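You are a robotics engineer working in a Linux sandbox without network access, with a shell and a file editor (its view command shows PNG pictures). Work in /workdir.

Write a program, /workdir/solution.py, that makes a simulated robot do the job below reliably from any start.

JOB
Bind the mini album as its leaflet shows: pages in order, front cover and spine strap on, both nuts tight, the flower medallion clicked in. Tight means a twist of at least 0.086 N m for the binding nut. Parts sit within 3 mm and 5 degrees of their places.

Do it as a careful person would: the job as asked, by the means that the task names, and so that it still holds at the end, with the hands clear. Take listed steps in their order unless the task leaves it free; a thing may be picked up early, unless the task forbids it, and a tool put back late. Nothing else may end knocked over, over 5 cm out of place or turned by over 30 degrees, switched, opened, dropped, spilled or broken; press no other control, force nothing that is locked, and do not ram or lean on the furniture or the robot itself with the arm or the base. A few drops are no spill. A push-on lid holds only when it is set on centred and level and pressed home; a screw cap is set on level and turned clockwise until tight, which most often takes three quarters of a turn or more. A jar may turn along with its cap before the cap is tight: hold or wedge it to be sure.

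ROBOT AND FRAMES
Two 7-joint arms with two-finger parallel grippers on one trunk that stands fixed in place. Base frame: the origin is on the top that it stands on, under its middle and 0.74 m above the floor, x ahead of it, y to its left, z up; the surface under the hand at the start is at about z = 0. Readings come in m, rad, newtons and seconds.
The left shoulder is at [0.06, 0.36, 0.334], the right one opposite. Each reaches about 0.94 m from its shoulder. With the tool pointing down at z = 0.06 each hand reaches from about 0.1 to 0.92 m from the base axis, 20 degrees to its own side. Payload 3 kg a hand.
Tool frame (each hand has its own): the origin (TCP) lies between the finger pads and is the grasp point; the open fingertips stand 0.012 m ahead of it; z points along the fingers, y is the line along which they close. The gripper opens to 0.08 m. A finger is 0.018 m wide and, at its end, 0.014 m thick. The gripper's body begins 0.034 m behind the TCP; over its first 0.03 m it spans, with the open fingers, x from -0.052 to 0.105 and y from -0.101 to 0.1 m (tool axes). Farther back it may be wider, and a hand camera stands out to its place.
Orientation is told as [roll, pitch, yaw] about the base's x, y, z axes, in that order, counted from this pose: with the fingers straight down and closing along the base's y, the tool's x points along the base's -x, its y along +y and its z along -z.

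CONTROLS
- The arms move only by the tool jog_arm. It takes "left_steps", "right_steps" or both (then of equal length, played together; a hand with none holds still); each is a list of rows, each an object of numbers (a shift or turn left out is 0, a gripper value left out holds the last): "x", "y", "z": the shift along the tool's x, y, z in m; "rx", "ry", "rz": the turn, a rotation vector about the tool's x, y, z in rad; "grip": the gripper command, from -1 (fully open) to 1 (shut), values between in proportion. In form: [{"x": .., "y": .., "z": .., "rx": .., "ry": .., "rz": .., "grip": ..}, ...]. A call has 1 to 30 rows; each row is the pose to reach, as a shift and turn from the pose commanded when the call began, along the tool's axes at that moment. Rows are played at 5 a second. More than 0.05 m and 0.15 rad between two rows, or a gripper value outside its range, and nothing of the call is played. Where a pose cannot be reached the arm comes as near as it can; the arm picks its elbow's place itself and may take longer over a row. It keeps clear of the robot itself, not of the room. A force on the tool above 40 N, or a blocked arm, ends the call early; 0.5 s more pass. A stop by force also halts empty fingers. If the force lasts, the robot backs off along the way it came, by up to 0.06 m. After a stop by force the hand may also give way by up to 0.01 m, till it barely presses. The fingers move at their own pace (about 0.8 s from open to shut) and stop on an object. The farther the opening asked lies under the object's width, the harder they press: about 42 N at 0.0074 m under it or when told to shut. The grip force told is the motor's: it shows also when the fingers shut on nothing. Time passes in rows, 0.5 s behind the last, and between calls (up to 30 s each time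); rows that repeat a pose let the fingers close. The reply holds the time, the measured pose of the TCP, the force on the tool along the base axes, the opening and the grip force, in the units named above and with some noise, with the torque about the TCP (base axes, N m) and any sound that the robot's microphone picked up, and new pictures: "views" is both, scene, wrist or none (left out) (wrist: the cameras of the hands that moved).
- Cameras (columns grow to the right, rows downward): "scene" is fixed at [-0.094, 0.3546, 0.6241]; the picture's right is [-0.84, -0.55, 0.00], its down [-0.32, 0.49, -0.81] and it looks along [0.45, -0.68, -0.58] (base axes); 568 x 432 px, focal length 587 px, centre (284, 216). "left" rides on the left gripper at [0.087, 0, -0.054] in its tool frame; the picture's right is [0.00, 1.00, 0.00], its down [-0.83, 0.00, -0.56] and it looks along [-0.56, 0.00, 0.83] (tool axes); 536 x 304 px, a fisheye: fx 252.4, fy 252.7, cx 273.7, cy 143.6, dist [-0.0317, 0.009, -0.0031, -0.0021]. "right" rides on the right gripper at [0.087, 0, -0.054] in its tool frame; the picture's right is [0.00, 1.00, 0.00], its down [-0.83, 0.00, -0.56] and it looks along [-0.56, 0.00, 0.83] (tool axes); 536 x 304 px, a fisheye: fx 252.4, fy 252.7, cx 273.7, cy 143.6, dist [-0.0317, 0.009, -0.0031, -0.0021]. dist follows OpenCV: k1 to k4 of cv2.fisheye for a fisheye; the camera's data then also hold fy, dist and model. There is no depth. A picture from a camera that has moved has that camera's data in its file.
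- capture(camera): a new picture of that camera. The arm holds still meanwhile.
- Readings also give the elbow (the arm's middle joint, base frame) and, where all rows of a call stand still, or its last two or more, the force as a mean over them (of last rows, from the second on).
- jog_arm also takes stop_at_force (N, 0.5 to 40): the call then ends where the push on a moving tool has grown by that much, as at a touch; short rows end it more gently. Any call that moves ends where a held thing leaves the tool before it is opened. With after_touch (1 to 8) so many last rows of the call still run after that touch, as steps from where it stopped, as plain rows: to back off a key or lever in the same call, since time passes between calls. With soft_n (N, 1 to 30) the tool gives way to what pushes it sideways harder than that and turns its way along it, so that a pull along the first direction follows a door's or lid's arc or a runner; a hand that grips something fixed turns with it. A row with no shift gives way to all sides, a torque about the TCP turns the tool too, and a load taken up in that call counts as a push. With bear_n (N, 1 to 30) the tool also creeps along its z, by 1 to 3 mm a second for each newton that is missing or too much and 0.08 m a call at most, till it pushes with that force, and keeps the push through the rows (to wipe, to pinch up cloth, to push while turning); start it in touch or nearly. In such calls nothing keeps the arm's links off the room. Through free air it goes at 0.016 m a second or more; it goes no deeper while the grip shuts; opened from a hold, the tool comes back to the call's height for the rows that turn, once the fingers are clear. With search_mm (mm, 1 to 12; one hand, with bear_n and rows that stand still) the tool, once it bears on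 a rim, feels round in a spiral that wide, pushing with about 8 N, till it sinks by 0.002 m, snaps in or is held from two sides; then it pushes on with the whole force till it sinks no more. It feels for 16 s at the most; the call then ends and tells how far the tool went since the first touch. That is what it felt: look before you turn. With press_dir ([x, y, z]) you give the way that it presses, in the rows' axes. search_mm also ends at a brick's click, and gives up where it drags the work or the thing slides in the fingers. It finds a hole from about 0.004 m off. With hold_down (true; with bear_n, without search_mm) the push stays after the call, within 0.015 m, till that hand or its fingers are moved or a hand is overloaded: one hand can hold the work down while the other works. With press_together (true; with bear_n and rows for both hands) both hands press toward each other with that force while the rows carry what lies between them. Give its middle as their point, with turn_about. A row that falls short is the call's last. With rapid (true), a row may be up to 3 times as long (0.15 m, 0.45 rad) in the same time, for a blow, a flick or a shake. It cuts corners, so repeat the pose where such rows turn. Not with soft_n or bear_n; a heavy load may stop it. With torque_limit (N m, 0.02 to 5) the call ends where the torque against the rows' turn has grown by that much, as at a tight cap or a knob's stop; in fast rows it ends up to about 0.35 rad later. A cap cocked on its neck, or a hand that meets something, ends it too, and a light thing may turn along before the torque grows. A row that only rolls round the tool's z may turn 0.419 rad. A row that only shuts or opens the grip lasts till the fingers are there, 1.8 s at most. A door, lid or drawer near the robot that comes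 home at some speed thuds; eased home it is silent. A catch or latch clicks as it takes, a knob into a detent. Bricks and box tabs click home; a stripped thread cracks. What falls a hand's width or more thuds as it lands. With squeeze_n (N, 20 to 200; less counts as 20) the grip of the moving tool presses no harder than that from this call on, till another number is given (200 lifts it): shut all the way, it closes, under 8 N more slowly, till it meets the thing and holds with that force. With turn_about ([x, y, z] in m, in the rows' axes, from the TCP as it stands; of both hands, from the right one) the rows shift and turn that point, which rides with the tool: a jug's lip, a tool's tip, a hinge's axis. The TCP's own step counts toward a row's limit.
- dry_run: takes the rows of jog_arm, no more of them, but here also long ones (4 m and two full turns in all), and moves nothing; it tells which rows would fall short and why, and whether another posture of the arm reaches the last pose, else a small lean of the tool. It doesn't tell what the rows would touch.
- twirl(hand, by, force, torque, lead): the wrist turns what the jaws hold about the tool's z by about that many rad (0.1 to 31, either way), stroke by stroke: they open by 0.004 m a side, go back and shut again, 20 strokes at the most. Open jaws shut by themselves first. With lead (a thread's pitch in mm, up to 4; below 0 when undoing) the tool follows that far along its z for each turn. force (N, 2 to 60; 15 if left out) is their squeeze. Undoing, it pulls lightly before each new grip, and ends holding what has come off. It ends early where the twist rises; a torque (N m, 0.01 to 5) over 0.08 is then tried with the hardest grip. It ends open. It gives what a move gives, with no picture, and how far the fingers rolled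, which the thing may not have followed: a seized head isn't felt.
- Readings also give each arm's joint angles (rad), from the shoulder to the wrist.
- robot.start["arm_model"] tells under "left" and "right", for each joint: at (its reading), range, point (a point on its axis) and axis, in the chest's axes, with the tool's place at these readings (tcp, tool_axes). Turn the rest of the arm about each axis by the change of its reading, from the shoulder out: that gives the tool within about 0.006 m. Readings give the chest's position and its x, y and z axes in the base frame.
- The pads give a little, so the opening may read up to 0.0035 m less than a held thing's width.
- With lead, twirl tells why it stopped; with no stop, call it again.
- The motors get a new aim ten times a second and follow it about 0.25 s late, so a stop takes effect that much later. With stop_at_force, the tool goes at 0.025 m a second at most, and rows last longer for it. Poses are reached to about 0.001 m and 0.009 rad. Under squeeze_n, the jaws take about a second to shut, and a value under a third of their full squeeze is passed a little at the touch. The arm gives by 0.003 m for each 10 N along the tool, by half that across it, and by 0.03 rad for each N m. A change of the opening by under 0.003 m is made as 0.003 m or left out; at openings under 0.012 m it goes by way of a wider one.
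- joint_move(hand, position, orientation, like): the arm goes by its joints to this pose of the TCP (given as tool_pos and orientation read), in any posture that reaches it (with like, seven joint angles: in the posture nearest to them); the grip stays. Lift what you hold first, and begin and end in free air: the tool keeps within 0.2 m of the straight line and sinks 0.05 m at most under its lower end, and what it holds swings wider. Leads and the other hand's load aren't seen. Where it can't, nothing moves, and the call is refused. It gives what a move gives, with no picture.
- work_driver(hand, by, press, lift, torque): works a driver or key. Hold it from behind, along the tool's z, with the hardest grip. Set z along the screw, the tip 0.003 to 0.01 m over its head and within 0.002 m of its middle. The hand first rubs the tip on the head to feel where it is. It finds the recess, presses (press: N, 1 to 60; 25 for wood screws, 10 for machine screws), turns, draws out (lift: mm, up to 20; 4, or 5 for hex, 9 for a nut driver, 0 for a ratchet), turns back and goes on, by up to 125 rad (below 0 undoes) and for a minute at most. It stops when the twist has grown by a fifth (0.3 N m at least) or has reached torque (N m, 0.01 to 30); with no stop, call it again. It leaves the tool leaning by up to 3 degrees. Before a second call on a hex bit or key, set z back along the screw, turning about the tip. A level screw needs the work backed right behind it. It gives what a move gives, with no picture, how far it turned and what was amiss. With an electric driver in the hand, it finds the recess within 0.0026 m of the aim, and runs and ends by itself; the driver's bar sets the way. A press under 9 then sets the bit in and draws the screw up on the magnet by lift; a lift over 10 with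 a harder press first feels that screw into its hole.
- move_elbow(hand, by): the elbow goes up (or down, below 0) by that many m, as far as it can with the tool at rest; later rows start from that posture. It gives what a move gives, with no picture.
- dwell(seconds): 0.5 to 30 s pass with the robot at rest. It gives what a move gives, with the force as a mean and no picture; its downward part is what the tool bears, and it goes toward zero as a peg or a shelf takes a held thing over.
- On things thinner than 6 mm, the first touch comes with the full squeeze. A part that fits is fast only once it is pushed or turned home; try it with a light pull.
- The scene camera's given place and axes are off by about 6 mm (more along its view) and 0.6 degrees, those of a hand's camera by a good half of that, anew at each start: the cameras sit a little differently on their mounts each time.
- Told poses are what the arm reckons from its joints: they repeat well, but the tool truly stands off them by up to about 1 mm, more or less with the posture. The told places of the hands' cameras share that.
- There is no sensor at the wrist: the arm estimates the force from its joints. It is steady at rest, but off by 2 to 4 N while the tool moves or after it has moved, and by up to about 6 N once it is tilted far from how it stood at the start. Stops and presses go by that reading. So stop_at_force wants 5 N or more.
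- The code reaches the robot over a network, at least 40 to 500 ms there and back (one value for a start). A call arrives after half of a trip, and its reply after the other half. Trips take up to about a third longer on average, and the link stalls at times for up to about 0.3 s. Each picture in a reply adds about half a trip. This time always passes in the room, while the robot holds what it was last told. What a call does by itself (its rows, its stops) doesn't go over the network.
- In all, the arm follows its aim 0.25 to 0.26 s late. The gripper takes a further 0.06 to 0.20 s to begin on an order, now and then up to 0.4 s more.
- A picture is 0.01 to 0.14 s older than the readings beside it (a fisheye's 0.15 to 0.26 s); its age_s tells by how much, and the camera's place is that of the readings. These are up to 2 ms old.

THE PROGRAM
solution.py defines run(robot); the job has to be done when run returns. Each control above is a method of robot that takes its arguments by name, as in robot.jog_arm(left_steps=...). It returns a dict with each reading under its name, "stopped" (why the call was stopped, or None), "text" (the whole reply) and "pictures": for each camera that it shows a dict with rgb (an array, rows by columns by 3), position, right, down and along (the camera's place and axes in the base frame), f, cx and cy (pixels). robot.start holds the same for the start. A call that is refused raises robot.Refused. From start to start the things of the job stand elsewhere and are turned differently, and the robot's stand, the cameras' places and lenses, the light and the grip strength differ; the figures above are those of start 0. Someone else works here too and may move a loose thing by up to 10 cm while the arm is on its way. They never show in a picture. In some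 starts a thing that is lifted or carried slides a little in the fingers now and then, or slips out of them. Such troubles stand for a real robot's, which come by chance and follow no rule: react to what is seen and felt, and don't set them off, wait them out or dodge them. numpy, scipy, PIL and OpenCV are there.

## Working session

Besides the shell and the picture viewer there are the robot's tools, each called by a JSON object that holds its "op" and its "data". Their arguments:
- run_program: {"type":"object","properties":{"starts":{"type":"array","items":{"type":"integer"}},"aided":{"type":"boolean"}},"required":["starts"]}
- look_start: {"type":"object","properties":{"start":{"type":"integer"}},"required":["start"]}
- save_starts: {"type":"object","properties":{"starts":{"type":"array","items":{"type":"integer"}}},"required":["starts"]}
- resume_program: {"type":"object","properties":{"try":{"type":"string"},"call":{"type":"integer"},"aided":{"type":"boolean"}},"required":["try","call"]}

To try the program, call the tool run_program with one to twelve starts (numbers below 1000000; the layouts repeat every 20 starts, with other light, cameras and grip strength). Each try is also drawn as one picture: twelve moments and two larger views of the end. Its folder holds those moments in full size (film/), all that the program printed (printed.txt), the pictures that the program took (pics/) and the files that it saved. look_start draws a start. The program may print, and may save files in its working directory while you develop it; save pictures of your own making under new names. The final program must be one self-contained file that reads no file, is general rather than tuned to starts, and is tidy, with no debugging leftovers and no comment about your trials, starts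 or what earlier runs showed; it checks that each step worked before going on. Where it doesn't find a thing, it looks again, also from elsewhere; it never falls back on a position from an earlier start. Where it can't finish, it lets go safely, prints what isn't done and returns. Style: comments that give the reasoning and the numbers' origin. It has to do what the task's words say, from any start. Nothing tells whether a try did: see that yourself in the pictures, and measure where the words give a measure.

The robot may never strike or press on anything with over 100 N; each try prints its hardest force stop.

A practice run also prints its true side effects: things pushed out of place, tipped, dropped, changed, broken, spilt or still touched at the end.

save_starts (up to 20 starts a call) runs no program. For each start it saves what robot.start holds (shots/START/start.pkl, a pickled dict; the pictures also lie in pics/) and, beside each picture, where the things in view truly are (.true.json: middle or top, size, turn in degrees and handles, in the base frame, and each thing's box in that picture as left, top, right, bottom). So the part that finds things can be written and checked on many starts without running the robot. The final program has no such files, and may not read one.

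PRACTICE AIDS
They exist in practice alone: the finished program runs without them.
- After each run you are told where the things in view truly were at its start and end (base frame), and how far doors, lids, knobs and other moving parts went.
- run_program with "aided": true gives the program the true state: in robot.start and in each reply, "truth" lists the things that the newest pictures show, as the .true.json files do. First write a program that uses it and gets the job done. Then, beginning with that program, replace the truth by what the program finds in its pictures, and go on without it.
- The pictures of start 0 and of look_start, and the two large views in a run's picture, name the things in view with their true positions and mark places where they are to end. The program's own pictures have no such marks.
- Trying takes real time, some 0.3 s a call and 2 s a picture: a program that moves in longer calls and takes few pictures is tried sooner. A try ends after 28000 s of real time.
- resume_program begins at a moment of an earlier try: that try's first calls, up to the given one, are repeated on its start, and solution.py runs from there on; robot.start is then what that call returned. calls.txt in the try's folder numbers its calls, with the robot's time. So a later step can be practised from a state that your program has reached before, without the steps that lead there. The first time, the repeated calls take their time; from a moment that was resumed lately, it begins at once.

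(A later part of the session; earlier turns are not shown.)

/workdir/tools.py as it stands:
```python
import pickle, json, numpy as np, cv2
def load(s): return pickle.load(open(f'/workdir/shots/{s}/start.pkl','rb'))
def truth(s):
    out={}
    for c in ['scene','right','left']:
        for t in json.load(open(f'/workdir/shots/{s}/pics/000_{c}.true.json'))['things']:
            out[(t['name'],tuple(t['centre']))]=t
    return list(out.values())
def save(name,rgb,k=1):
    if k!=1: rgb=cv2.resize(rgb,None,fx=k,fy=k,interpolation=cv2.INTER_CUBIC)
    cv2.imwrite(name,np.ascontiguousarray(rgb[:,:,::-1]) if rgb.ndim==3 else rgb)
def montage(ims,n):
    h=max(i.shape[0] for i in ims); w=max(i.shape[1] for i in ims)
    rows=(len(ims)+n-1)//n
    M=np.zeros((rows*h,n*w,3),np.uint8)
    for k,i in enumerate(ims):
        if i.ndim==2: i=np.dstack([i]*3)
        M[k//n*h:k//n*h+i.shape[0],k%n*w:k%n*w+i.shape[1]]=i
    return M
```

{"op": "run_program", "data": {"starts": [16], "aided": true}}

```text
start 16: the program ran to its end; ended at 63 s after 51 calls; force stops 0; side effects: none; picture: runs/003_start16/film.png
truly, at the start (base frame, m): album back cover middle [0.278, -0.112, 0.012], turned -99.0 degrees; album page middle [0.444, -0.34, 0.017], turned -86.0 degrees; album page middle [0.418, 0.011, 0.017], turned -86.0 degrees; album page middle [0.438, -0.252, 0.017], turned -86.0 degrees; album page middle [0.425, -0.076, 0.017], turned -86.0 degrees; album front cover middle [0.431, -0.164, 0.018], turned -86.0 degrees; spine strap middle [0.247, 0.048, 0.021], turned -86.0 degrees; binding nut middle [0.3, -0.232, 0.014], turned 66.0 degrees; binding nut middle [0.28, -0.277, 0.014], turned 66.0 degrees; flower medallion middle [0.243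, -0.015, 0.017], turned -27.0 degrees; album leaflet middle [0.63, -0.045, 0.133], turned -91.0 degrees; brush glue middle [0.445, 0.17, 0.068], turned -90.0 degrees; navy card back middle [0.452, 0.24, 0.019], turned -90.0 degrees; inked core middle [0.38, 0.17, 0.02], turned -90.0 degrees; page board middle [0.431, -0.164, 0.008], turned -86.0 degrees; nut board middle [0.29, -0.255, 0.004], turned -114.0 degrees
truly, at the end (base frame, m): album back cover middle [0.278, -0.112, 0.012], turned -99.0 degrees; album page middle [0.444, -0.34, 0.017], turned -86.0 degrees; album page middle [0.418, 0.011, 0.017], turned -86.0 degrees; album page middle [0.438, -0.252, 0.017], turned -86.0 degrees; album page middle [0.425, -0.076, 0.017], turned -86.0 degrees; album front cover middle [0.431, -0.164, 0.018], turned -86.0 degrees; spine strap middle [0.247, 0.048, 0.021], turned -86.0 degrees; binding nut middle [0.3, -0.232, 0.014], turned 66.0 degrees; binding nut middle [0.28, -0.277, 0.014], turned 66.0 degrees; flower medallion middle [0.243, -0.015, 0.017], turned -27.0 degrees; nut board middle [0.29, -0.255, 0.004], turned -114.0 degrees; page board middle [0.431, -0.164, 0.008], turned -86.0 degrees; trim board middle [0.249, 0.022, 0.008], turned -86.0 degrees; charm leaflet middle [0.634, 0.41, 0.133], turned -90.0 degrees; brush glue middle [0.445, 0.17, 0.068], turned -90.0 degrees; navy card back middle [0.452, 0.24, 0.019], turned -90.0 degrees
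.0473 0.0446] [0.004, -0.002, 0.003] F [-0.7  0.9  1.6] stop None t 29.5
right go [0.247 0.048 0.045] -> [0.2467 0.0487 0.0455] [0.002, -0.002, 0.997] F [-0.3  0.1  1.2] stop None t 32.4
right go [0.247 0.048 0.1  ] -> [0.2476 0.0477 0.1   ] [0.0, 0.002, -0.005] F [0.3 0.2 0.2] stop None t 35.3
right go [ 0.243 -0.015  0.1  ] -> [ 0.243  -0.0143  0.1001] [-0.005, -0.004, 0.005] F [0.6 0.9 0.9] stop None t 36.8
right go [ 0.243 -0.015  0.045] -> [ 0.2426 -0.0152  0.0453] [-0.002, 0.002, -0.004] F [0.2 0.1 0.9] stop None t 38.4
right go [ 0.243 -0.015  0.045] -> [ 0.243  -0.0151  0.0449] [0.004, 0.002, 1.0] F [0.  0.2 1.1] stop None t 41.3
right go [ 0.243 -0.015  0.1  ] -> [ 0.2429 -0.0156  0.1   ] [0.0, -0.005, 0.0] F [-0.5  1.2 -1.6] stop None t 44.2
right go [ 0.278 -0.112  0.1  ] -> [ 0.2785 -0.1115  0.1002] [0.005, -0.001, 0.003] F [-0.3  1.9  0.7] stop None t 45.8
right go [ 0.278 -0.112  0.045] -> [ 0.278  -0.112   0.0441] [-0.005, 0.002, 0.0] F [ 0.6 -0.2  2. ] stop None t 47.6
right go [ 0.278 -0.112  0.045] -> [ 0.2777 -0.1118  0.0454] [0.002, 0.002, 1.002] F [0.3 0.2 0.6] stop None t 50.5
right go [ 0.278 -0.112  0.1  ] -> [ 0.2777 -0.112   0.0996] [0.007, -0.003, 0.002] F [-0.5 -1.7 -0.8] stop None t 53.4
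right go [ 0.3   -0.232  0.1  ] -> [ 0.2996 -0.2329  0.101 ] [0.0, 0.0, -0.005] F [-0.1  1.1 -0.5] stop None t 55.2
right go [ 0.3   -0.232  0.045] -> [ 0.2999 -0.2318  0.0452] [-0.002, -0.002, -0.003] F [-0.4 -0.2  1.3] stop None t 57.2
right go [ 0.3   -0.232  0.045] -> [ 0.3002 -0.232   0.0454] [0.002, 0.0, 1.002] F [0.2 0.9 0.2] stop None t 60.1
right go [ 0.3   -0.232  0.1  ] -> [ 0.2996 -0.2319  0.0994] [-0.007, 0.002, 0.003] F [-0.3  1.7 -0.2] stop None t 63.0
time: 63.0
left_tool_pos: [0.4499, 0.35, 0.3498]
left_orientation: [0.0, 0.0, 0.0]
left_contact_force: [1.0, 0.6, -0.9]
left_moment: [0.02, 0.16, -0.14]
left_opening: 0.0799
left_finger_force: 0.1
left_joint angles: [0.188, -0.506, -0.147, 2.524, -0.079, 1.121, 0.094]
left_elbow: [-0.0181, 0.3869, 0.6499]
right_tool_pos: [0.2996, -0.2319, 0.0994]
right_orientation: [-0.007, 0.002, 0.003]
right_contact_force: [-0.3, 1.7, -0.2]
right_moment: [-0.3, -0.01, 0.01]
right_opening: 0.0799
right_finger_force: 0.0
right_joint angles: [-0.504, -0.515, 1.379, 3.018, 1.161, 0.552, -0.26]
right_elbow: [-0.0249, -0.2208, 0.6171]
right joints allow a turn about the tool's z of: [2.443, -3.316]
chest position: [0.0001, 0.0001, 0.3339]
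chest axes: [[1.0, 0.0, 0.0], [0.0, 1.0, 0.0], [0.0, 0.0, 1.0]]
```

```bash
cd /workdir; ls runs/003_start16 runs/003_start16/*/ | head -80 | tr '\n' ' '; head -30 runs/003_start16/printed.txt; python3 -c "
from tools import *
import glob
L=lambda n: pickle.load(open(glob.glob('runs/003_start16/**/'+n+'.pkl',recursive=True)[0],'rb'))['pictures']['right']['rgb'][::-1,::-1]
save('v/a.png',montage([L(n) for n in ['leafU2','leafU1','leafU0','leafL0','leafL1','leafL2']],2),1.6)
save('v/b.png',montage([L(n) for n in ['fc10','fc4','pg4','pg4b']],2),1.7)
save('v/c.png',montage([L(n) for n in ['strap4','strap4b','med4','med4b','back4','nut4']],2),1.7)
"
```

```text
runs/003_start16: back10.pkl back4.pkl back4b.pkl calls.txt fc10.pkl fc4.pkl film film.png leafL0.pkl leafL1.pkl leafL2.pkl leafU0.pkl leafU1.pkl leafU2.pkl med10.pkl med4.pkl med4b.pkl nut10.pkl nut4.pkl nut4b.pkl pg4.pkl pg4b.pkl pics printed.txt solution.py strap10.pkl strap4.pkl strap4b.pkl  runs/003_start16/film/: 00_0s.png 01_5s.png 02_12s.png 03_18s.png 04_23s.png 05_28s.png 06_35s.png 07_41s.png 08_48s.png 09_53s.png 10_60s.png 11_63s.png  runs/003_start16/pics/: 000_left.json 000_left.png 000_right.json 000_right.png 000_scene.json 000_scene.png 005_right.json 005_right.png 007_right.json 007_right.png 010_right.json 010_right.png 012_right.json 012_right.png 014_right.json 014_right.png 017_right.json 017_right.png 019_right.json 019_right.png 021_right.json 021_right.png 023_right.json 023_right.png 026_right.json 026_right.png 030_right.json 030_right.png 032_right.json 032_right.png 034_right.json 034_right.png 038_right.json 038_right.png 040_right.json ['album back cover', 'album page', 'album front cover', 'spine strap', 'binding nut', 'flower medallion', 'album leaflet', 'brush glue', 'navy card back',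 'inked core', 'page board', 'nut board']
left go [0.45 0.35 0.35] -> [0.4499 0.3501 0.3499] [0.0, 0.0, 0.0] F [0.5 0.  0. ] stop None t 3.0
right go [ 0.4 -0.3  0.3] -> [ 0.3997 -0.3005  0.3001] [0.0, 0.0, 0.002] F [ 0.1 -1.1 -0.5] stop None t 5.3
right go [ 0.52  -0.165  0.25 ] -> [ 0.5204 -0.1643  0.249 ] [0.0, -0.3, -0.002] F [-1.8 -0.3  1.1] stop None t 7.5
right go [ 0.52  -0.045  0.25 ] -> [ 0.5203 -0.0453  0.2507] [0.0, -0.3, 0.0] F [ 0.2 -0.9  1.7] stop None t 9.5
right go [0.52  0.075 0.25 ] -> [0.5195 0.0747 0.2501] [0.0, -0.3, -0.002] F [ 0.1 -0.8  0.3] stop None t 11.6
right go [0.47  0.075 0.13 ] -> [0.4696 0.075  0.1302] [0.002, -0.302, 0.0] F [-0.6 -0.5  2.8] stop None t 13.7
right go [ 0.47  -0.045  0.13 ] -> [ 0.4708 -0.0452  0.1299] [0.002, -0.302, -0.002] F [-0.5  0.6  0.5] stop None t 15.8
right go [ 0.47  -0.165  0.13 ] -> [ 0.4707 -0.1646  0.1309] [-0.002, -0.297, 0.003] F [-0.5  0.5  1.7] stop None t 17.6
right go [ 0.431 -0.164  0.1  ] -> [ 0.4304 -0.1644  0.0993] [-0.005, -0.001, -0.002] F [ 0.5 -0.3  1. ] stop None t 19.4
right go [ 0.431 -0.164  0.04 ] -> [ 0.4306 -0.1636  0.0408] [0.003, 0.0, 0.007] F [-0.5  0.1  0.4] stop None t 20.9
right go [ 0.431 -0.076  0.04 ] -> [ 0.4316 -0.0761  0.0395] [0.002, 0.004, -0.002] F [ 0.3 -1.5  0.3] stop None t 22.6
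right go [ 0.371 -0.12   0.04 ] -> [ 0.371  -0.12    0.0401] [-0.003, -0.004, -0.002] F [0.1 1.5 1. ] stop None t 24.3
right go [ 0.371 -0.12   0.1  ] -> [ 0.3716 -0.1198  0.0997] [0.004, 0.003, -0.002] F [-0.4  1.   0.8] stop None t 25.8
right go [0.247 0.048 0.1  ] -> [0.2459 0.0478 0.0994] [-0.005, 0.0, 0.004] F [-0.3 -1.4  1.9] stop None t 28.0
right go [0.247 0.048 0.045] -> [0.2474 0.0473 0.0446] [0.004, -0.002, 0.003] F [-0.7  0.9  1.6] stop None t 29.5
right go [0.247 0.048 0.045] -> [0.2467 0.0487 0.0455] [0.002, -0.002, 0.997] F [-0.3  0.1  1.2] stop None t 32.4
right go [0.247 0.048 0.1  ] -> [0.2476 0.0477 0.1   ] [0.0, 0.002, -0.005] F [0.3 0.2 0.2] stop None t 35.3
right go [ 0.243 -0.015  0.1  ] -> [ 0.243  -0.0143  0.1001] [-0.005, -0.004, 0.005] F [0.6 0.9 0.9] stop None t 36.8
right go [ 0.243 -0.015  0.045] -> [ 0.2426 -0.0152  0.0453] [-0.002, 0.002, -0.004] F [0.2 0.1 0.9] stop None t 38.4
right go [ 0.243 -0.015  0.045] -> [ 0.243  -0.0151  0.0449] [0.004, 0.002, 1.0] F [0.  0.2 1.1] stop None t 41.3
right go [ 0.243 -0.015  0.1  ] -> [ 0.2429 -0.0156  0.1   ] [0.0, -0.005, 0.0] F [-0.5  1.2 -1.6] stop None t 44.2
right go [ 0.278 -0.112  0.1  ] -> [ 0.2785 -0.1115  0.1002] [0.005, -0.001, 0.003] F [-0.3  1.9  0.7] stop None t 45.8
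right go [ 0.278 -0.112  0.045] -> [ 0.278  -0.112   0.0441] [-0.005, 0.002, 0.0] F [ 0.6 -0.2  2. ] stop None t 47.6
right go [ 0.278 -0.112  0.045] -> [ 0.2777 -0.1118  0.0454] [0.002, 0.002, 1.002] F [0.3 0.2 0.6] stop None t 50.5
right go [ 0.278 -0.112  0.1  ] -> [ 0.2777 -0.112   0.0996] [0.007, -0.003, 0.002] F [-0.5 -1.7 -0.8] stop None t 53.4
right go [ 0.3   -0.232  0.1  ] -> [ 0.2996 -0.2329  0.101 ] [0.0, 0.0, -0.005] F [-0.1  1.1 -0.5] stop None t 55.2
right go [ 0.3   -0.232  0.045] -> [ 0.2999 -0.2318  0.0452] [-0.002, -0.002, -0.003] F [-0.4 -0.2  1.3] stop None t 57.2
right go [ 0.3   -0.232  0.045] -> [ 0.3002 -0.232   0.0454] [0.002, 0.0, 1.002] F [0.2 0.9 0.2] stop None t 60.1
right go [ 0.3   -0.232  0.1  ] -> [ 0.2996 -0.2319  0.0994] [-0.007, 0.002, 0.003] F [-0.3  1.7 -0.2] stop None t 63.0
```

View /workdir/v/a.png

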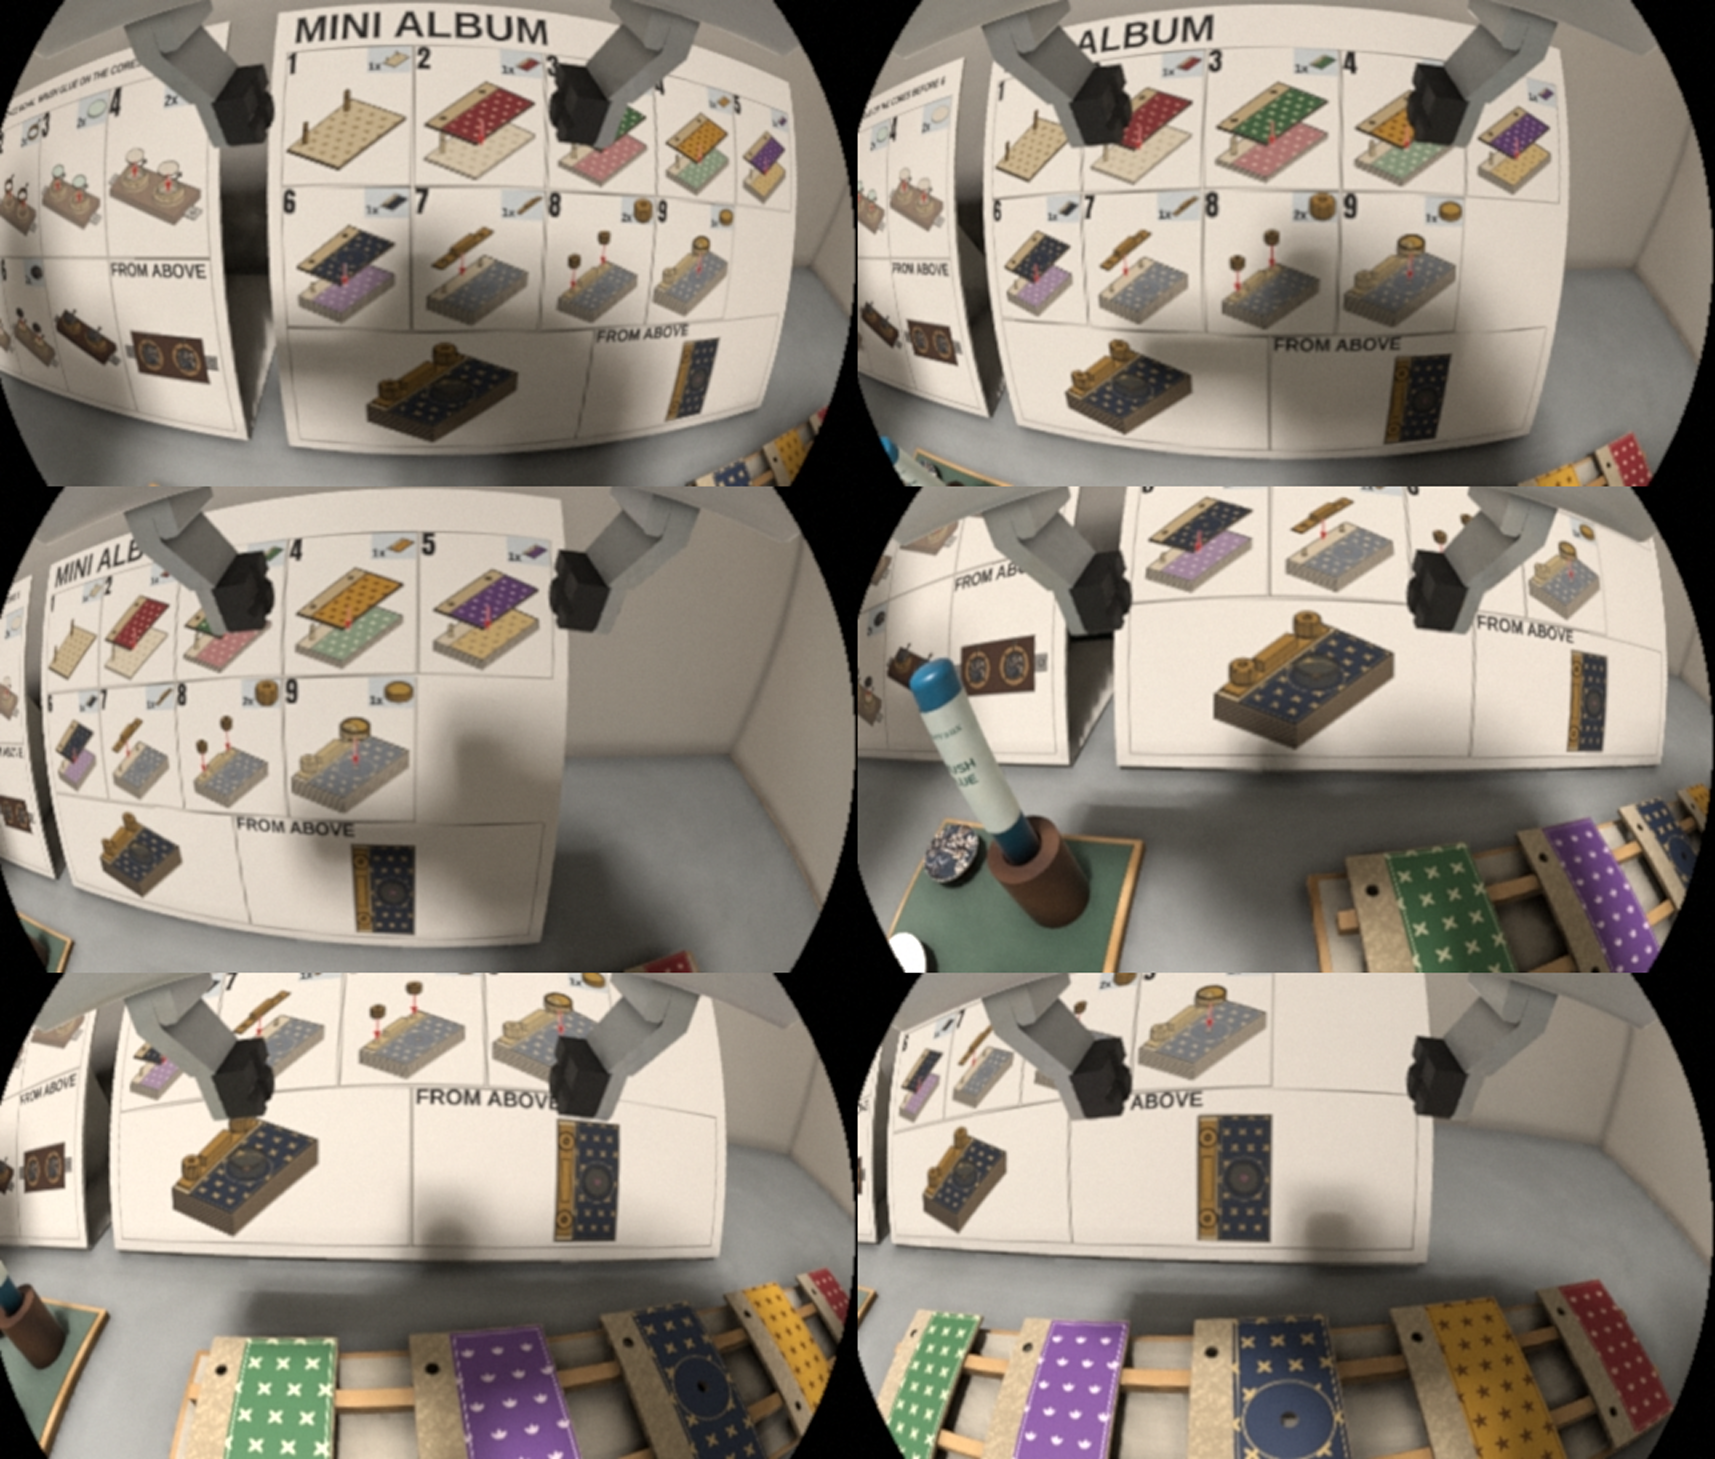

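View /workdir/v/b.png

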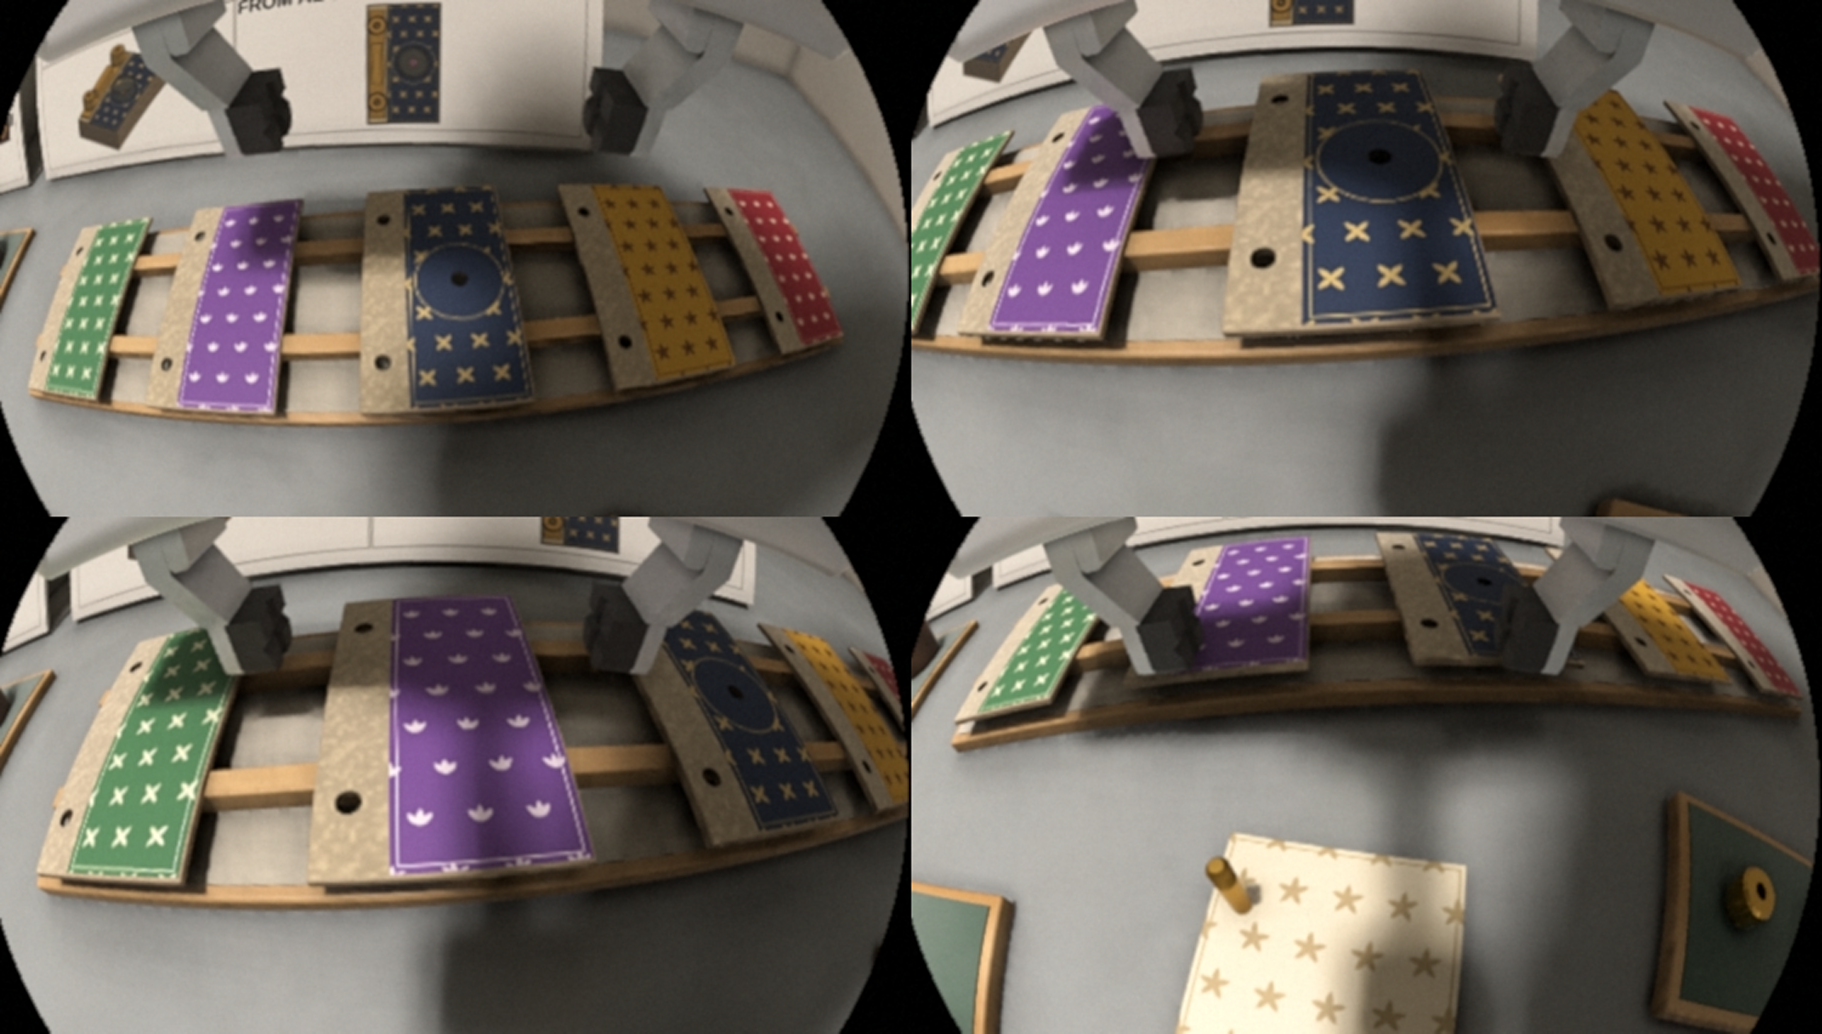

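View /workdir/v/c.png

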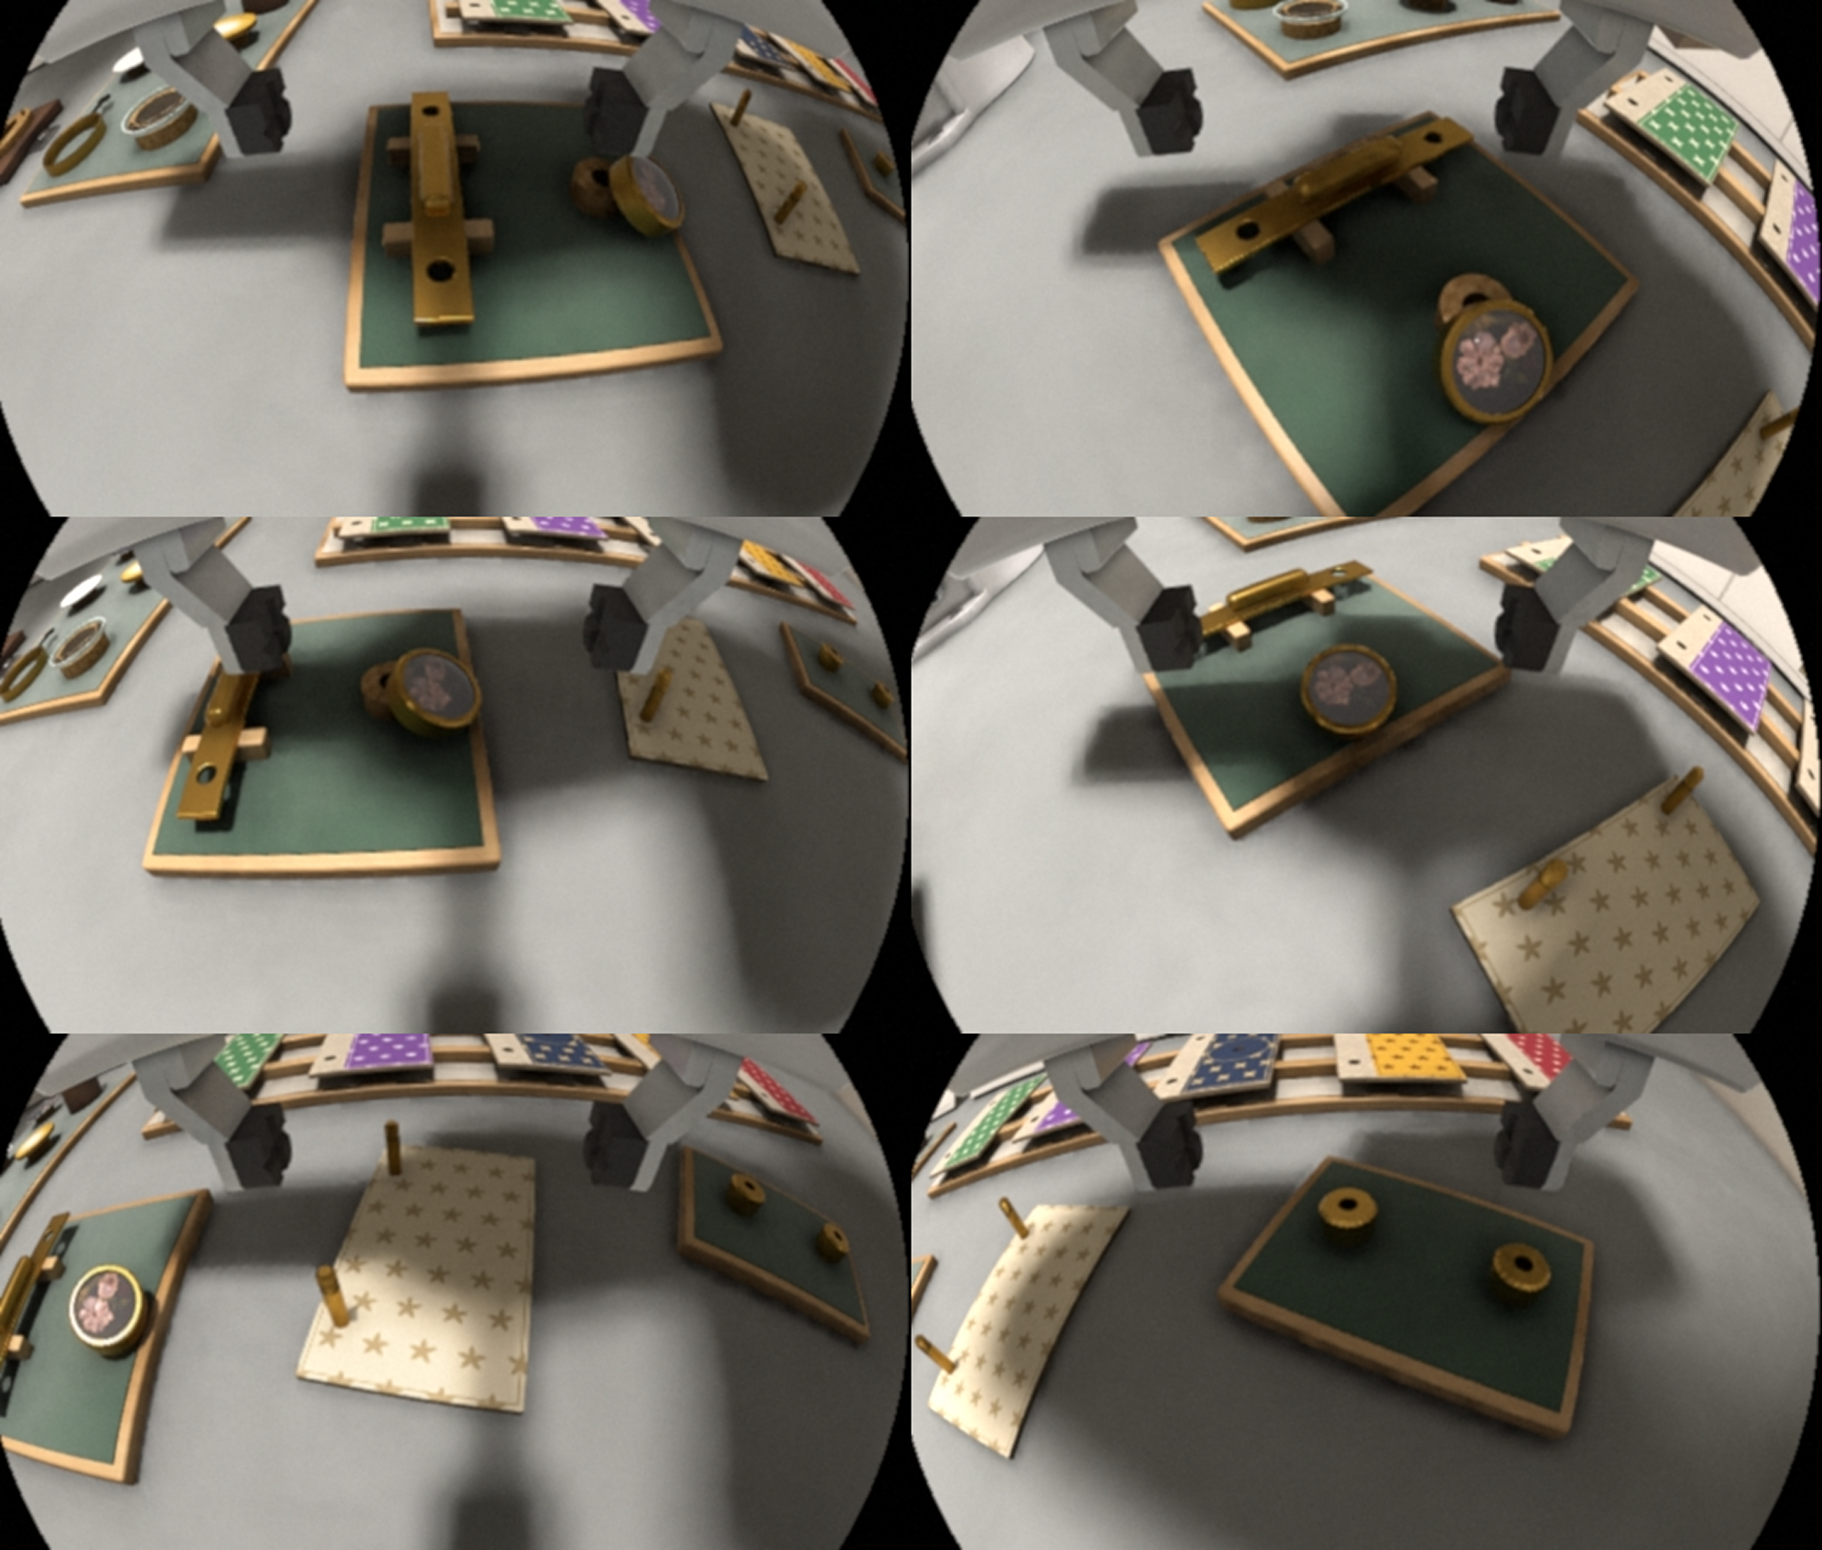

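```bash
cd /workdir; python3 -c "
from tools import *
for s in range(20):
    print(s, end=' ')
    for t in truth(s):
        if t['name'] in ['album back cover','spine strap','binding nut','flower medallion']: print(t['name'].split()[-1][:4],t['centre'][2],t['foot_top_z'],t['tilt'],end=' | ')
    print([ (t['centre'][:2],t['yaw'],t['size']) for t in truth(s) if t['name']=='brush glue'][:1])
names=set()
for s in range(20):
    for t in truth(s): names.add((t['name'],tuple(t['size']),tuple(k for k in t if k not in ('name','centre','size','yaw','tilt','foot_top_z','box'))))
for n in sorted(names): print(n)
for s in range(20):
    print(s,[(t['centre'][:2],t['yaw']) for t in truth(s) if t['name']=='album page'])
"
```

```text
0 cove 0.012 [0.0, 0.024] 0 | stra 0.021 [0.016, 0.025] 0 | nut 0.014 [0.008, 0.02] 0 | nut 0.014 [0.008, 0.02] 0 | meda 0.02 [0.013, 0.027] 0 | [([0.445, 0.07], -90.0, [0.016, 0.016, 0.108])]
1 cove 0.012 [0.0, 0.024] 0 | stra 0.021 [0.016, 0.025] 0 | nut 0.014 [0.008, 0.02] 0 | nut 0.014 [0.008, 0.02] 0 | meda 0.02 [0.013, 0.027] 0 | [([0.445, 0.17], -90.0, [0.016, 0.016, 0.108])]
2 cove 0.012 [0.0, 0.024] 0 | stra 0.021 [0.016, 0.025] 0 | nut 0.014 [0.008, 0.02] 0 | nut 0.014 [0.008, 0.02] 0 | meda 0.02 [0.013, 0.027] 0 | [([0.345, 0.22], -90.0, [0.016, 0.016, 0.108])]
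3 cove 0.012 [0.0, 0.024] 0 | stra 0.021 [0.016, 0.025] 0 | nut 0.014 [0.008, 0.02] 0 | nut 0.014 [0.008, 0.02] 0 | meda 0.02 [0.013, 0.027] 0 | [([0.445, 0.17], -90.0, [0.016, 0.016, 0.108])]
4 cove 0.012 [0.0, 0.024] 0 | stra 0.021 [0.016, 0.025] 0 | nut 0.014 [0.008, 0.02] 0 | nut 0.014 [0.008, 0.02] 0 | meda 0.02 [0.013, 0.027] 0 | [([0.445, 0.17], -90.0, [0.016, 0.016, 0.108])]
5 cove 0.012 [0.0, 0.024] 0 | stra 0.021 [0.016, 0.025] 0 | nut 0.014 [0.008, 0.02] 0 | nut 0.014 [0.008, 0.02] 0 | meda 0.02 [0.013, 0.027] 0 | [([0.345, 0.22], -90.0, [0.016, 0.016, 0.108])]
6 cove 0.012 [0.0, 0.024] 0 | stra 0.021 [0.016, 0.025] 0 | nut 0.014 [0.008, 0.02] 0 | nut 0.014 [0.008, 0.02] 0 | meda 0.02 [0.013, 0.027] 0 | [([0.395, 0.22], -90.0, [0.016, 0.016, 0.108])]
7 cove 0.012 [0.0, 0.024] 0 | stra 0.021 [0.016, 0.025] 0 | meda 0.02 [0.013, 0.027] 0 | [([0.395, 0.22], -90.0, [0.016, 0.016, 0.108])]
8 cove 0.012 [0.0, 0.024] 0 | stra 0.021 [0.016, 0.025] 0 | meda 0.02 [0.013, 0.027] 0 | [([0.395, 0.22], -90.0, [0.016, 0.016, 0.108])]
9 cove 0.012 [0.0, 0.024] 0 | stra 0.021 [0.016, 0.025] 0 | nut 0.014 [0.008, 0.02] 0 | nut 0.014 [0.008, 0.02] 0 | meda 0.02 [0.013, 0.027] 0 | [([0.395, 0.22], -90.0, [0.016, 0.016, 0.108])]
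10 cove 0.012 [0.0, 0.024] 0 | stra 0.021 [0.016, 0.025] 0 | nut 0.014 [0.008, 0.02] 0 | nut 0.014 [0.008, 0.02] 0 | meda 0.02 [0.013, 0.027] 0 | [([0.445, 0.12], -90.0, [0.016, 0.016, 0.108])]
11 cove 0.012 [0.0, 0.024] 0 | stra 0.021 [0.016, 0.025] 0 | meda 0.02 [0.013, 0.027] 0 | [([0.395, 0.22], -90.0, [0.016, 0.016, 0.108])]
12 cove 0.012 [0.0, 0.024] 0 | stra 0.021 [0.016, 0.025] 0 | meda 0.02 [0.013, 0.027] 0 | [([0.345, 0.22], -90.0, [0.016, 0.016, 0.108])]
13 cove 0.012 [0.0, 0.024] 0 | stra 0.021 [0.016, 0.025] 0 | nut 0.014 [0.008, 0.02] 0 | nut 0.014 [0.008, 0.02] 0 | meda 0.02 [0.013, 0.027] 0 | [([0.395, 0.22], -90.0, [0.016, 0.016, 0.108])]
14 cove 0.012 [0.0, 0.024] 0 | stra 0.021 [0.016, 0.025] 0 | nut 0.014 [0.008, 0.02] 0 | nut 0.014 [0.008, 0.02] 0 | meda 0.02 [0.013, 0.027] 0 | [([0.445, -0.03], -90.0, [0.016, 0.016, 0.108])]
15 cove 0.012 [0.0, 0.024] 0 | stra 0.021 [0.016, 0.025] 0 | nut 0.014 [0.008, 0.02] 0 | nut 0.014 [0.008, 0.02] 0 | meda 0.018 [0.003, 0.032] 29 | [([0.445, 0.17], -90.0, [0.016, 0.016, 0.108])]
16 cove 0.012 [0.0, 0.024] 0 | stra 0.021 [0.016, 0.025] 0 | nut 0.014 [0.008, 0.02] 0 | nut 0.014 [0.008, 0.02] 0 | meda 0.017 [0.005, 0.03] 27 | [([0.445, 0.17], -90.0, [0.016, 0.016, 0.108])]
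17 cove 0.012 [0.0, 0.024] 0 | stra 0.021 [0.016, 0.025] 0 | nut 0.014 [0.008, 0.02] 0 | nut 0.014 [0.008, 0.02] 0 | meda 0.02 [0.013, 0.027] 0 | [([0.445, 0.17], -90.0, [0.016, 0.016, 0.108])]
18 cove 0.012 [0.0, 0.024] 0 | stra 0.021 [0.016, 0.025] 0 | nut 0.014 [0.008, 0.02] 0 | nut 0.014 [0.008, 0.02] 0 | meda 0.02 [0.013, 0.027] 0 | [([0.395, 0.22], -90.0, [0.016, 0.016, 0.108])]
19 cove 0.012 [0.0, 0.024] 0 | stra 0.021 [0.016, 0.025] 0 | nut 0.014 [0.008, 0.02] 0 | nut 0.014 [0.008, 0.02] 0 | meda 0.02 [0.013, 0.027] 0 | [([0.345, 0.22], -90.0, [0.016, 0.016, 0.108])]
('album back cover', (0.058, 0.1, 0.024), ())
('album front cover', (0.058, 0.1, 0.003), ())
('album leaflet', (0.42, 0.193, 0.265), ())
('album page', (0.058, 0.1, 0.002), ())
('binding nut', (0.016, 0.016, 0.012), ())
('brush glue', (0.016, 0.016, 0.108), ())
('charm leaflet', (0.42, 0.193, 0.265), ())
('flower medallion', (0.026, 0.026, 0.013), ())
('inked core', (0.038, 0.038, 0.003), ())
('navy card back', (0.038, 0.038, 0.001), ())
('nut board', (0.1, 0.07, 0.008), ())
('page board', (0.44, 0.1, 0.016), ())
('picture disc', (0.038, 0.038, 0.001), ())
('right layer board', (0.14, 0.215, 0.044), ())
('spine strap', (0.013, 0.09, 0.009), ())
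0 [([0.434, -0.427], -88.0), ([0.425, -0.075], -88.0), ([0.432, -0.339], -88.0), ([0.427, -0.163], -88.0)]
1 [([0.438, -0.301], -88.0), ([0.429, 0.05], -88.0), ([0.436, -0.214], -88.0), ([0.431, -0.038], -88.0)]
2 [([0.308, -0.297], -90.0), ([0.308, 0.055], -90.0), ([0.308, -0.209], -90.0), ([0.308, -0.033], -90.0)]
3 [([0.436, -0.304], -90.0), ([0.434, 0.048], -90.0), ([0.436, -0.216], -90.0), ([0.435, -0.04], -90.0)]
4 [([0.441, -0.337], -87.0), ([0.425, 0.015], -87.0), ([0.437, -0.249], -87.0), ([0.429, -0.073], -87.0)]
5 [([0.329, -0.326], -88.0), ([0.314, 0.026], -88.0), ([0.325, -0.238], -88.0), ([0.318, -0.062], -88.0)]
6 [([0.387, -0.287], -88.0), ([0.376, 0.065], -88.0), ([0.384, -0.199], -88.0), ([0.379, -0.023], -88.0)]
7 [([0.363, -0.314], -92.0), ([0.377, 0.038], -92.0), ([0.367, -0.226], -92.0), ([0.374, -0.05], -92.0)]
8 [([0.379, -0.328], -87.0), ([0.361, 0.024], -87.0), ([0.374, -0.24], -87.0), ([0.366, -0.064], -87.0)]
9 [([0.379, -0.292], -92.0), ([0.388, 0.06], -92.0), ([0.381, -0.204], -92.0), ([0.386, -0.028], -92.0)]
10 [([0.409, -0.333], -90.0), ([0.409, 0.019], -90.0), ([0.409, -0.245], -90.0), ([0.409, -0.069], -90.0)]
11 [([0.36, -0.269], -91.0), ([0.368, 0.083], -91.0), ([0.362, -0.181], -91.0), ([0.366, -0.005], -91.0)]
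12 [([0.323, -0.248], -91.0), ([0.331, 0.104], -91.0), ([0.325, -0.16], -91.0), ([0.329, 0.016], -91.0)]
13 [([0.382, -0.241], -88.0), ([0.372, 0.111], -88.0), ([0.379, -0.153], -88.0), ([0.375, 0.023], -88.0)]
14 [([0.417, -0.516], -93.0), ([0.437, -0.165], -93.0), ([0.422, -0.428], -93.0), ([0.432, -0.252], -93.0)]
15 [([0.436, -0.34], -90.0), ([0.438, 0.012], -90.0), ([0.436, -0.252], -90.0), ([0.437, -0.076], -90.0)]
16 [([0.444, -0.34], -86.0), ([0.418, 0.011], -86.0), ([0.438, -0.252], -86.0), ([0.425, -0.076], -86.0)]
17 [([0.433, -0.336], -87.0), ([0.413, 0.016], -87.0), ([0.428, -0.248], -87.0), ([0.418, -0.072], -87.0)]
18 [([0.357, -0.249], -91.0), ([0.366, 0.103], -91.0), ([0.359, -0.161], -91.0), ([0.363, 0.015], -91.0)]
19 [([0.313, -0.33], -94.0), ([0.339, 0.021], -94.0), ([0.32, -0.242], -94.0), ([0.333, -0.066], -94.0)]
```

{"op": "save_starts", "data": {"starts": [20,21,22,23,29,32,34,35,36,56,76,135,1016,2009,5003,40012,77714,123455,500007,900001]}}

```text
shots/20: start.pkl, pics/000_scene.true.json, pics/000_right.true.json, pics/000_left.true.json
shots/21: start.pkl, pics/000_scene.true.json, pics/000_right.true.json, pics/000_left.true.json
shots/22: start.pkl, pics/000_scene.true.json, pics/000_right.true.json, pics/000_left.true.json
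shots/23: start.pkl, pics/000_scene.true.json, pics/000_right.true.json, pics/000_left.true.json
shots/29: start.pkl, pics/000_scene.true.json, pics/000_right.true.json, pics/000_left.true.json
shots/32: start.pkl, pics/000_scene.true.json, pics/000_right.true.json, pics/000_left.true.json
shots/34: start.pkl, pics/000_scene.true.json, pics/000_right.true.json, pics/000_left.true.json
shots/35: start.pkl, pics/000_scene.true.json, pics/000_right.true.json, pics/000_left.true.json
shots/36: start.pkl, pics/000_scene.true.json, pics/000_right.true.json, pics/000_left.true.json
shots/56: start.pkl, pics/000_scene.true.json, pics/000_right.true.json, pics/000_left.true.json
shots/76: start.pkl, pics/000_scene.true.json, pics/000_right.true.json, pics/000_left.true.json
shots/135: start.pkl, pics/000_scene.true.json, pics/000_right.true.json, pics/000_left.true.json
shots/1016: start.pkl, pics/000_scene.true.json, pics/000_right.true.json, pics/000_left.true.json
shots/2009: start.pkl, pics/000_scene.true.json, pics/000_right.true.json, pics/000_left.true.json
shots/5003: start.pkl, pics/000_scene.true.json, pics/000_right.true.json, pics/000_left.true.json
shots/40012: start.pkl, pics/000_scene.true.json, pics/000_right.true.json, pics/000_left.true.json
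shots/77714: start.pkl, pics/000_scene.true.json, pics/000_right.true.json, pics/000_left.true.json
shots/123455: start.pkl, pics/000_scene.true.json, pics/000_right.true.json, pics/000_left.true.json
shots/500007: start.pkl, pics/000_scene.true.json, pics/000_right.true.json, pics/000_left.true.json
shots/900001: start.pkl, pics/000_scene.true.json, pics/000_right.true.json, pics/000_left.true.json
```

```bash
cd /workdir; python3 -c "
from tools import *
for s in [0,20,1,21,900001,16,36,56,76,1016,15,35,135,123455,14,34,77714]:
    d=load(s)
    print(s, d['pictures']['scene']['position'],d['pictures']['scene']['f'],d['right_tool_pos'],end=' ')
    for t in truth(s):
        if t['name'] in ['album back cover','flower medallion']: print(t['name'].split()[-1][:4],t['centre'],t['yaw'],t['tilt'],end=' | ')
    print(d['pictures']['right']['f'],d['pictures']['right']['cx'])
ims=[]
for s in [20,36,1016,2009,5003,40012,77714,123455,500007]:
    im=load(s)['pictures']['scene']['rgb'].copy(); cv2.putText(im,str(s),(5,25),0,1,(255,0,0),2); ims.append(im)
save('v/a.png',montage(ims,3))
"
```

```text
0 [-0.094   0.3546  0.6241] 586.6 [0.3604, -0.5156, 0.2843] cove [0.261, -0.221, 0.012] 97.0 0 | meda [0.224, -0.105, 0.02] -65.0 0 | 252.4 273.7
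20 [-0.0469  0.376   0.6817] 519.7 [0.4294, -0.5497, 0.3432] cove [0.261, -0.221, 0.012] 97.0 0 | meda [0.224, -0.105, 0.02] -65.0 0 | 252.4 273.7
1 [0.045  0.1127 0.9803] 497.7 [0.4281, -0.2974, 0.2805] cove [0.266, -0.117, 0.012] 78.0 0 | meda [0.241, 0.001, 0.02] -83.0 0 | 252.4 273.7
21 [ 0.0638 -0.0854  1.0116] 510.8 [0.5207, -0.3975, 0.2941] cove [0.266, -0.117, 0.012] 78.0 0 | meda [0.241, 0.001, 0.02] -83.0 0 | 252.4 273.7
900001 [ 0.0097 -0.0326  1.0033] 407.2 [0.4319, -0.2777, 0.2388] cove [0.266, -0.117, 0.012] 78.0 0 | meda [0.241, 0.001, 0.02] -83.0 0 | 252.4 273.7
16 [0.1172 0.5457 0.5881] 593.5 [0.5139, -0.4324, 0.2383] cove [0.278, -0.112, 0.012] -99.0 0 | meda [0.243, -0.015, 0.017] -27.0 27 | 252.4 273.7
36 [ 0.102  -0.03    0.9935] 496.7 [0.5585, -0.3892, 0.3067] cove [0.278, -0.113, 0.012] -99.0 0 | meda [0.243, -0.015, 0.017] -27.0 27 | 252.4 273.7
56 [-0.0583 -0.1633  0.9741] 483.5 [0.5451, -0.4012, 0.2469] cove [0.278, -0.112, 0.012] -99.0 0 | meda [0.243, -0.015, 0.017] -27.0 27 | 252.4 273.7
76 [0.1884 0.5938 0.612 ] 593.5 [0.4992, -0.3444, 0.2395] cove [0.278, -0.112, 0.012] -99.0 0 | meda [0.243, -0.015, 0.017] -27.0 27 | 252.4 273.7
1016 [0.0913 0.1443 0.9562] 517.9 [0.3807, -0.3536, 0.3107] cove [0.278, -0.112, 0.012] -99.0 0 | meda [0.243, -0.015, 0.017] -27.0 27 | 252.4 273.7
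15 [-0.0867  0.2013  0.8504] 450.7 [0.4682, -0.3897, 0.3279] cove [0.292, -0.173, 0.012] -95.0 0 | meda [0.166, -0.071, 0.018] 80.0 29 | 252.4 273.7
35 [0.0312 0.2476 0.8973] 546.6 [0.3545, -0.4331, 0.319] cove [0.292, -0.173, 0.012] -95.0 0 | meda [0.166, -0.071, 0.018] 80.0 29 | 252.4 273.7
135 [-0.0802  0.3577  0.7098] 547.3 [0.453, -0.4049, 0.3122] cove [0.292, -0.173, 0.012] -95.0 0 | meda [0.166, -0.071, 0.018] 80.0 29 | 252.4 273.7
123455 [-0.5625  0.5103  0.8149] 593.5 [0.3994, -0.459, 0.2365] cove [0.292, -0.173, 0.012] -95.0 0 | meda [0.166, -0.071, 0.018] 80.0 29 | 252.4 273.7
14 [-0.0115  0.3582  1.1589] 593.5 [0.4259, -0.5194, 0.34] cove [0.23, -0.324, 0.012] 176.0 0 | meda [0.267, -0.183, 0.02] -63.0 0 | 252.4 273.7
34 [0.0025 0.2407 0.7813] 582.7 [0.4235, -0.448, 0.3435] cove [0.23, -0.324, 0.012] 176.0 0 | meda [0.267, -0.183, 0.02] -63.0 0 | 252.4 273.7
77714 [-0.2391  0.4625  0.9185] 593.5 [0.402, -0.4484, 0.265] cove [0.23, -0.324, 0.012] 176.0 0 | meda [0.267, -0.183, 0.02] -63.0 0 | 252.4 273.7
```

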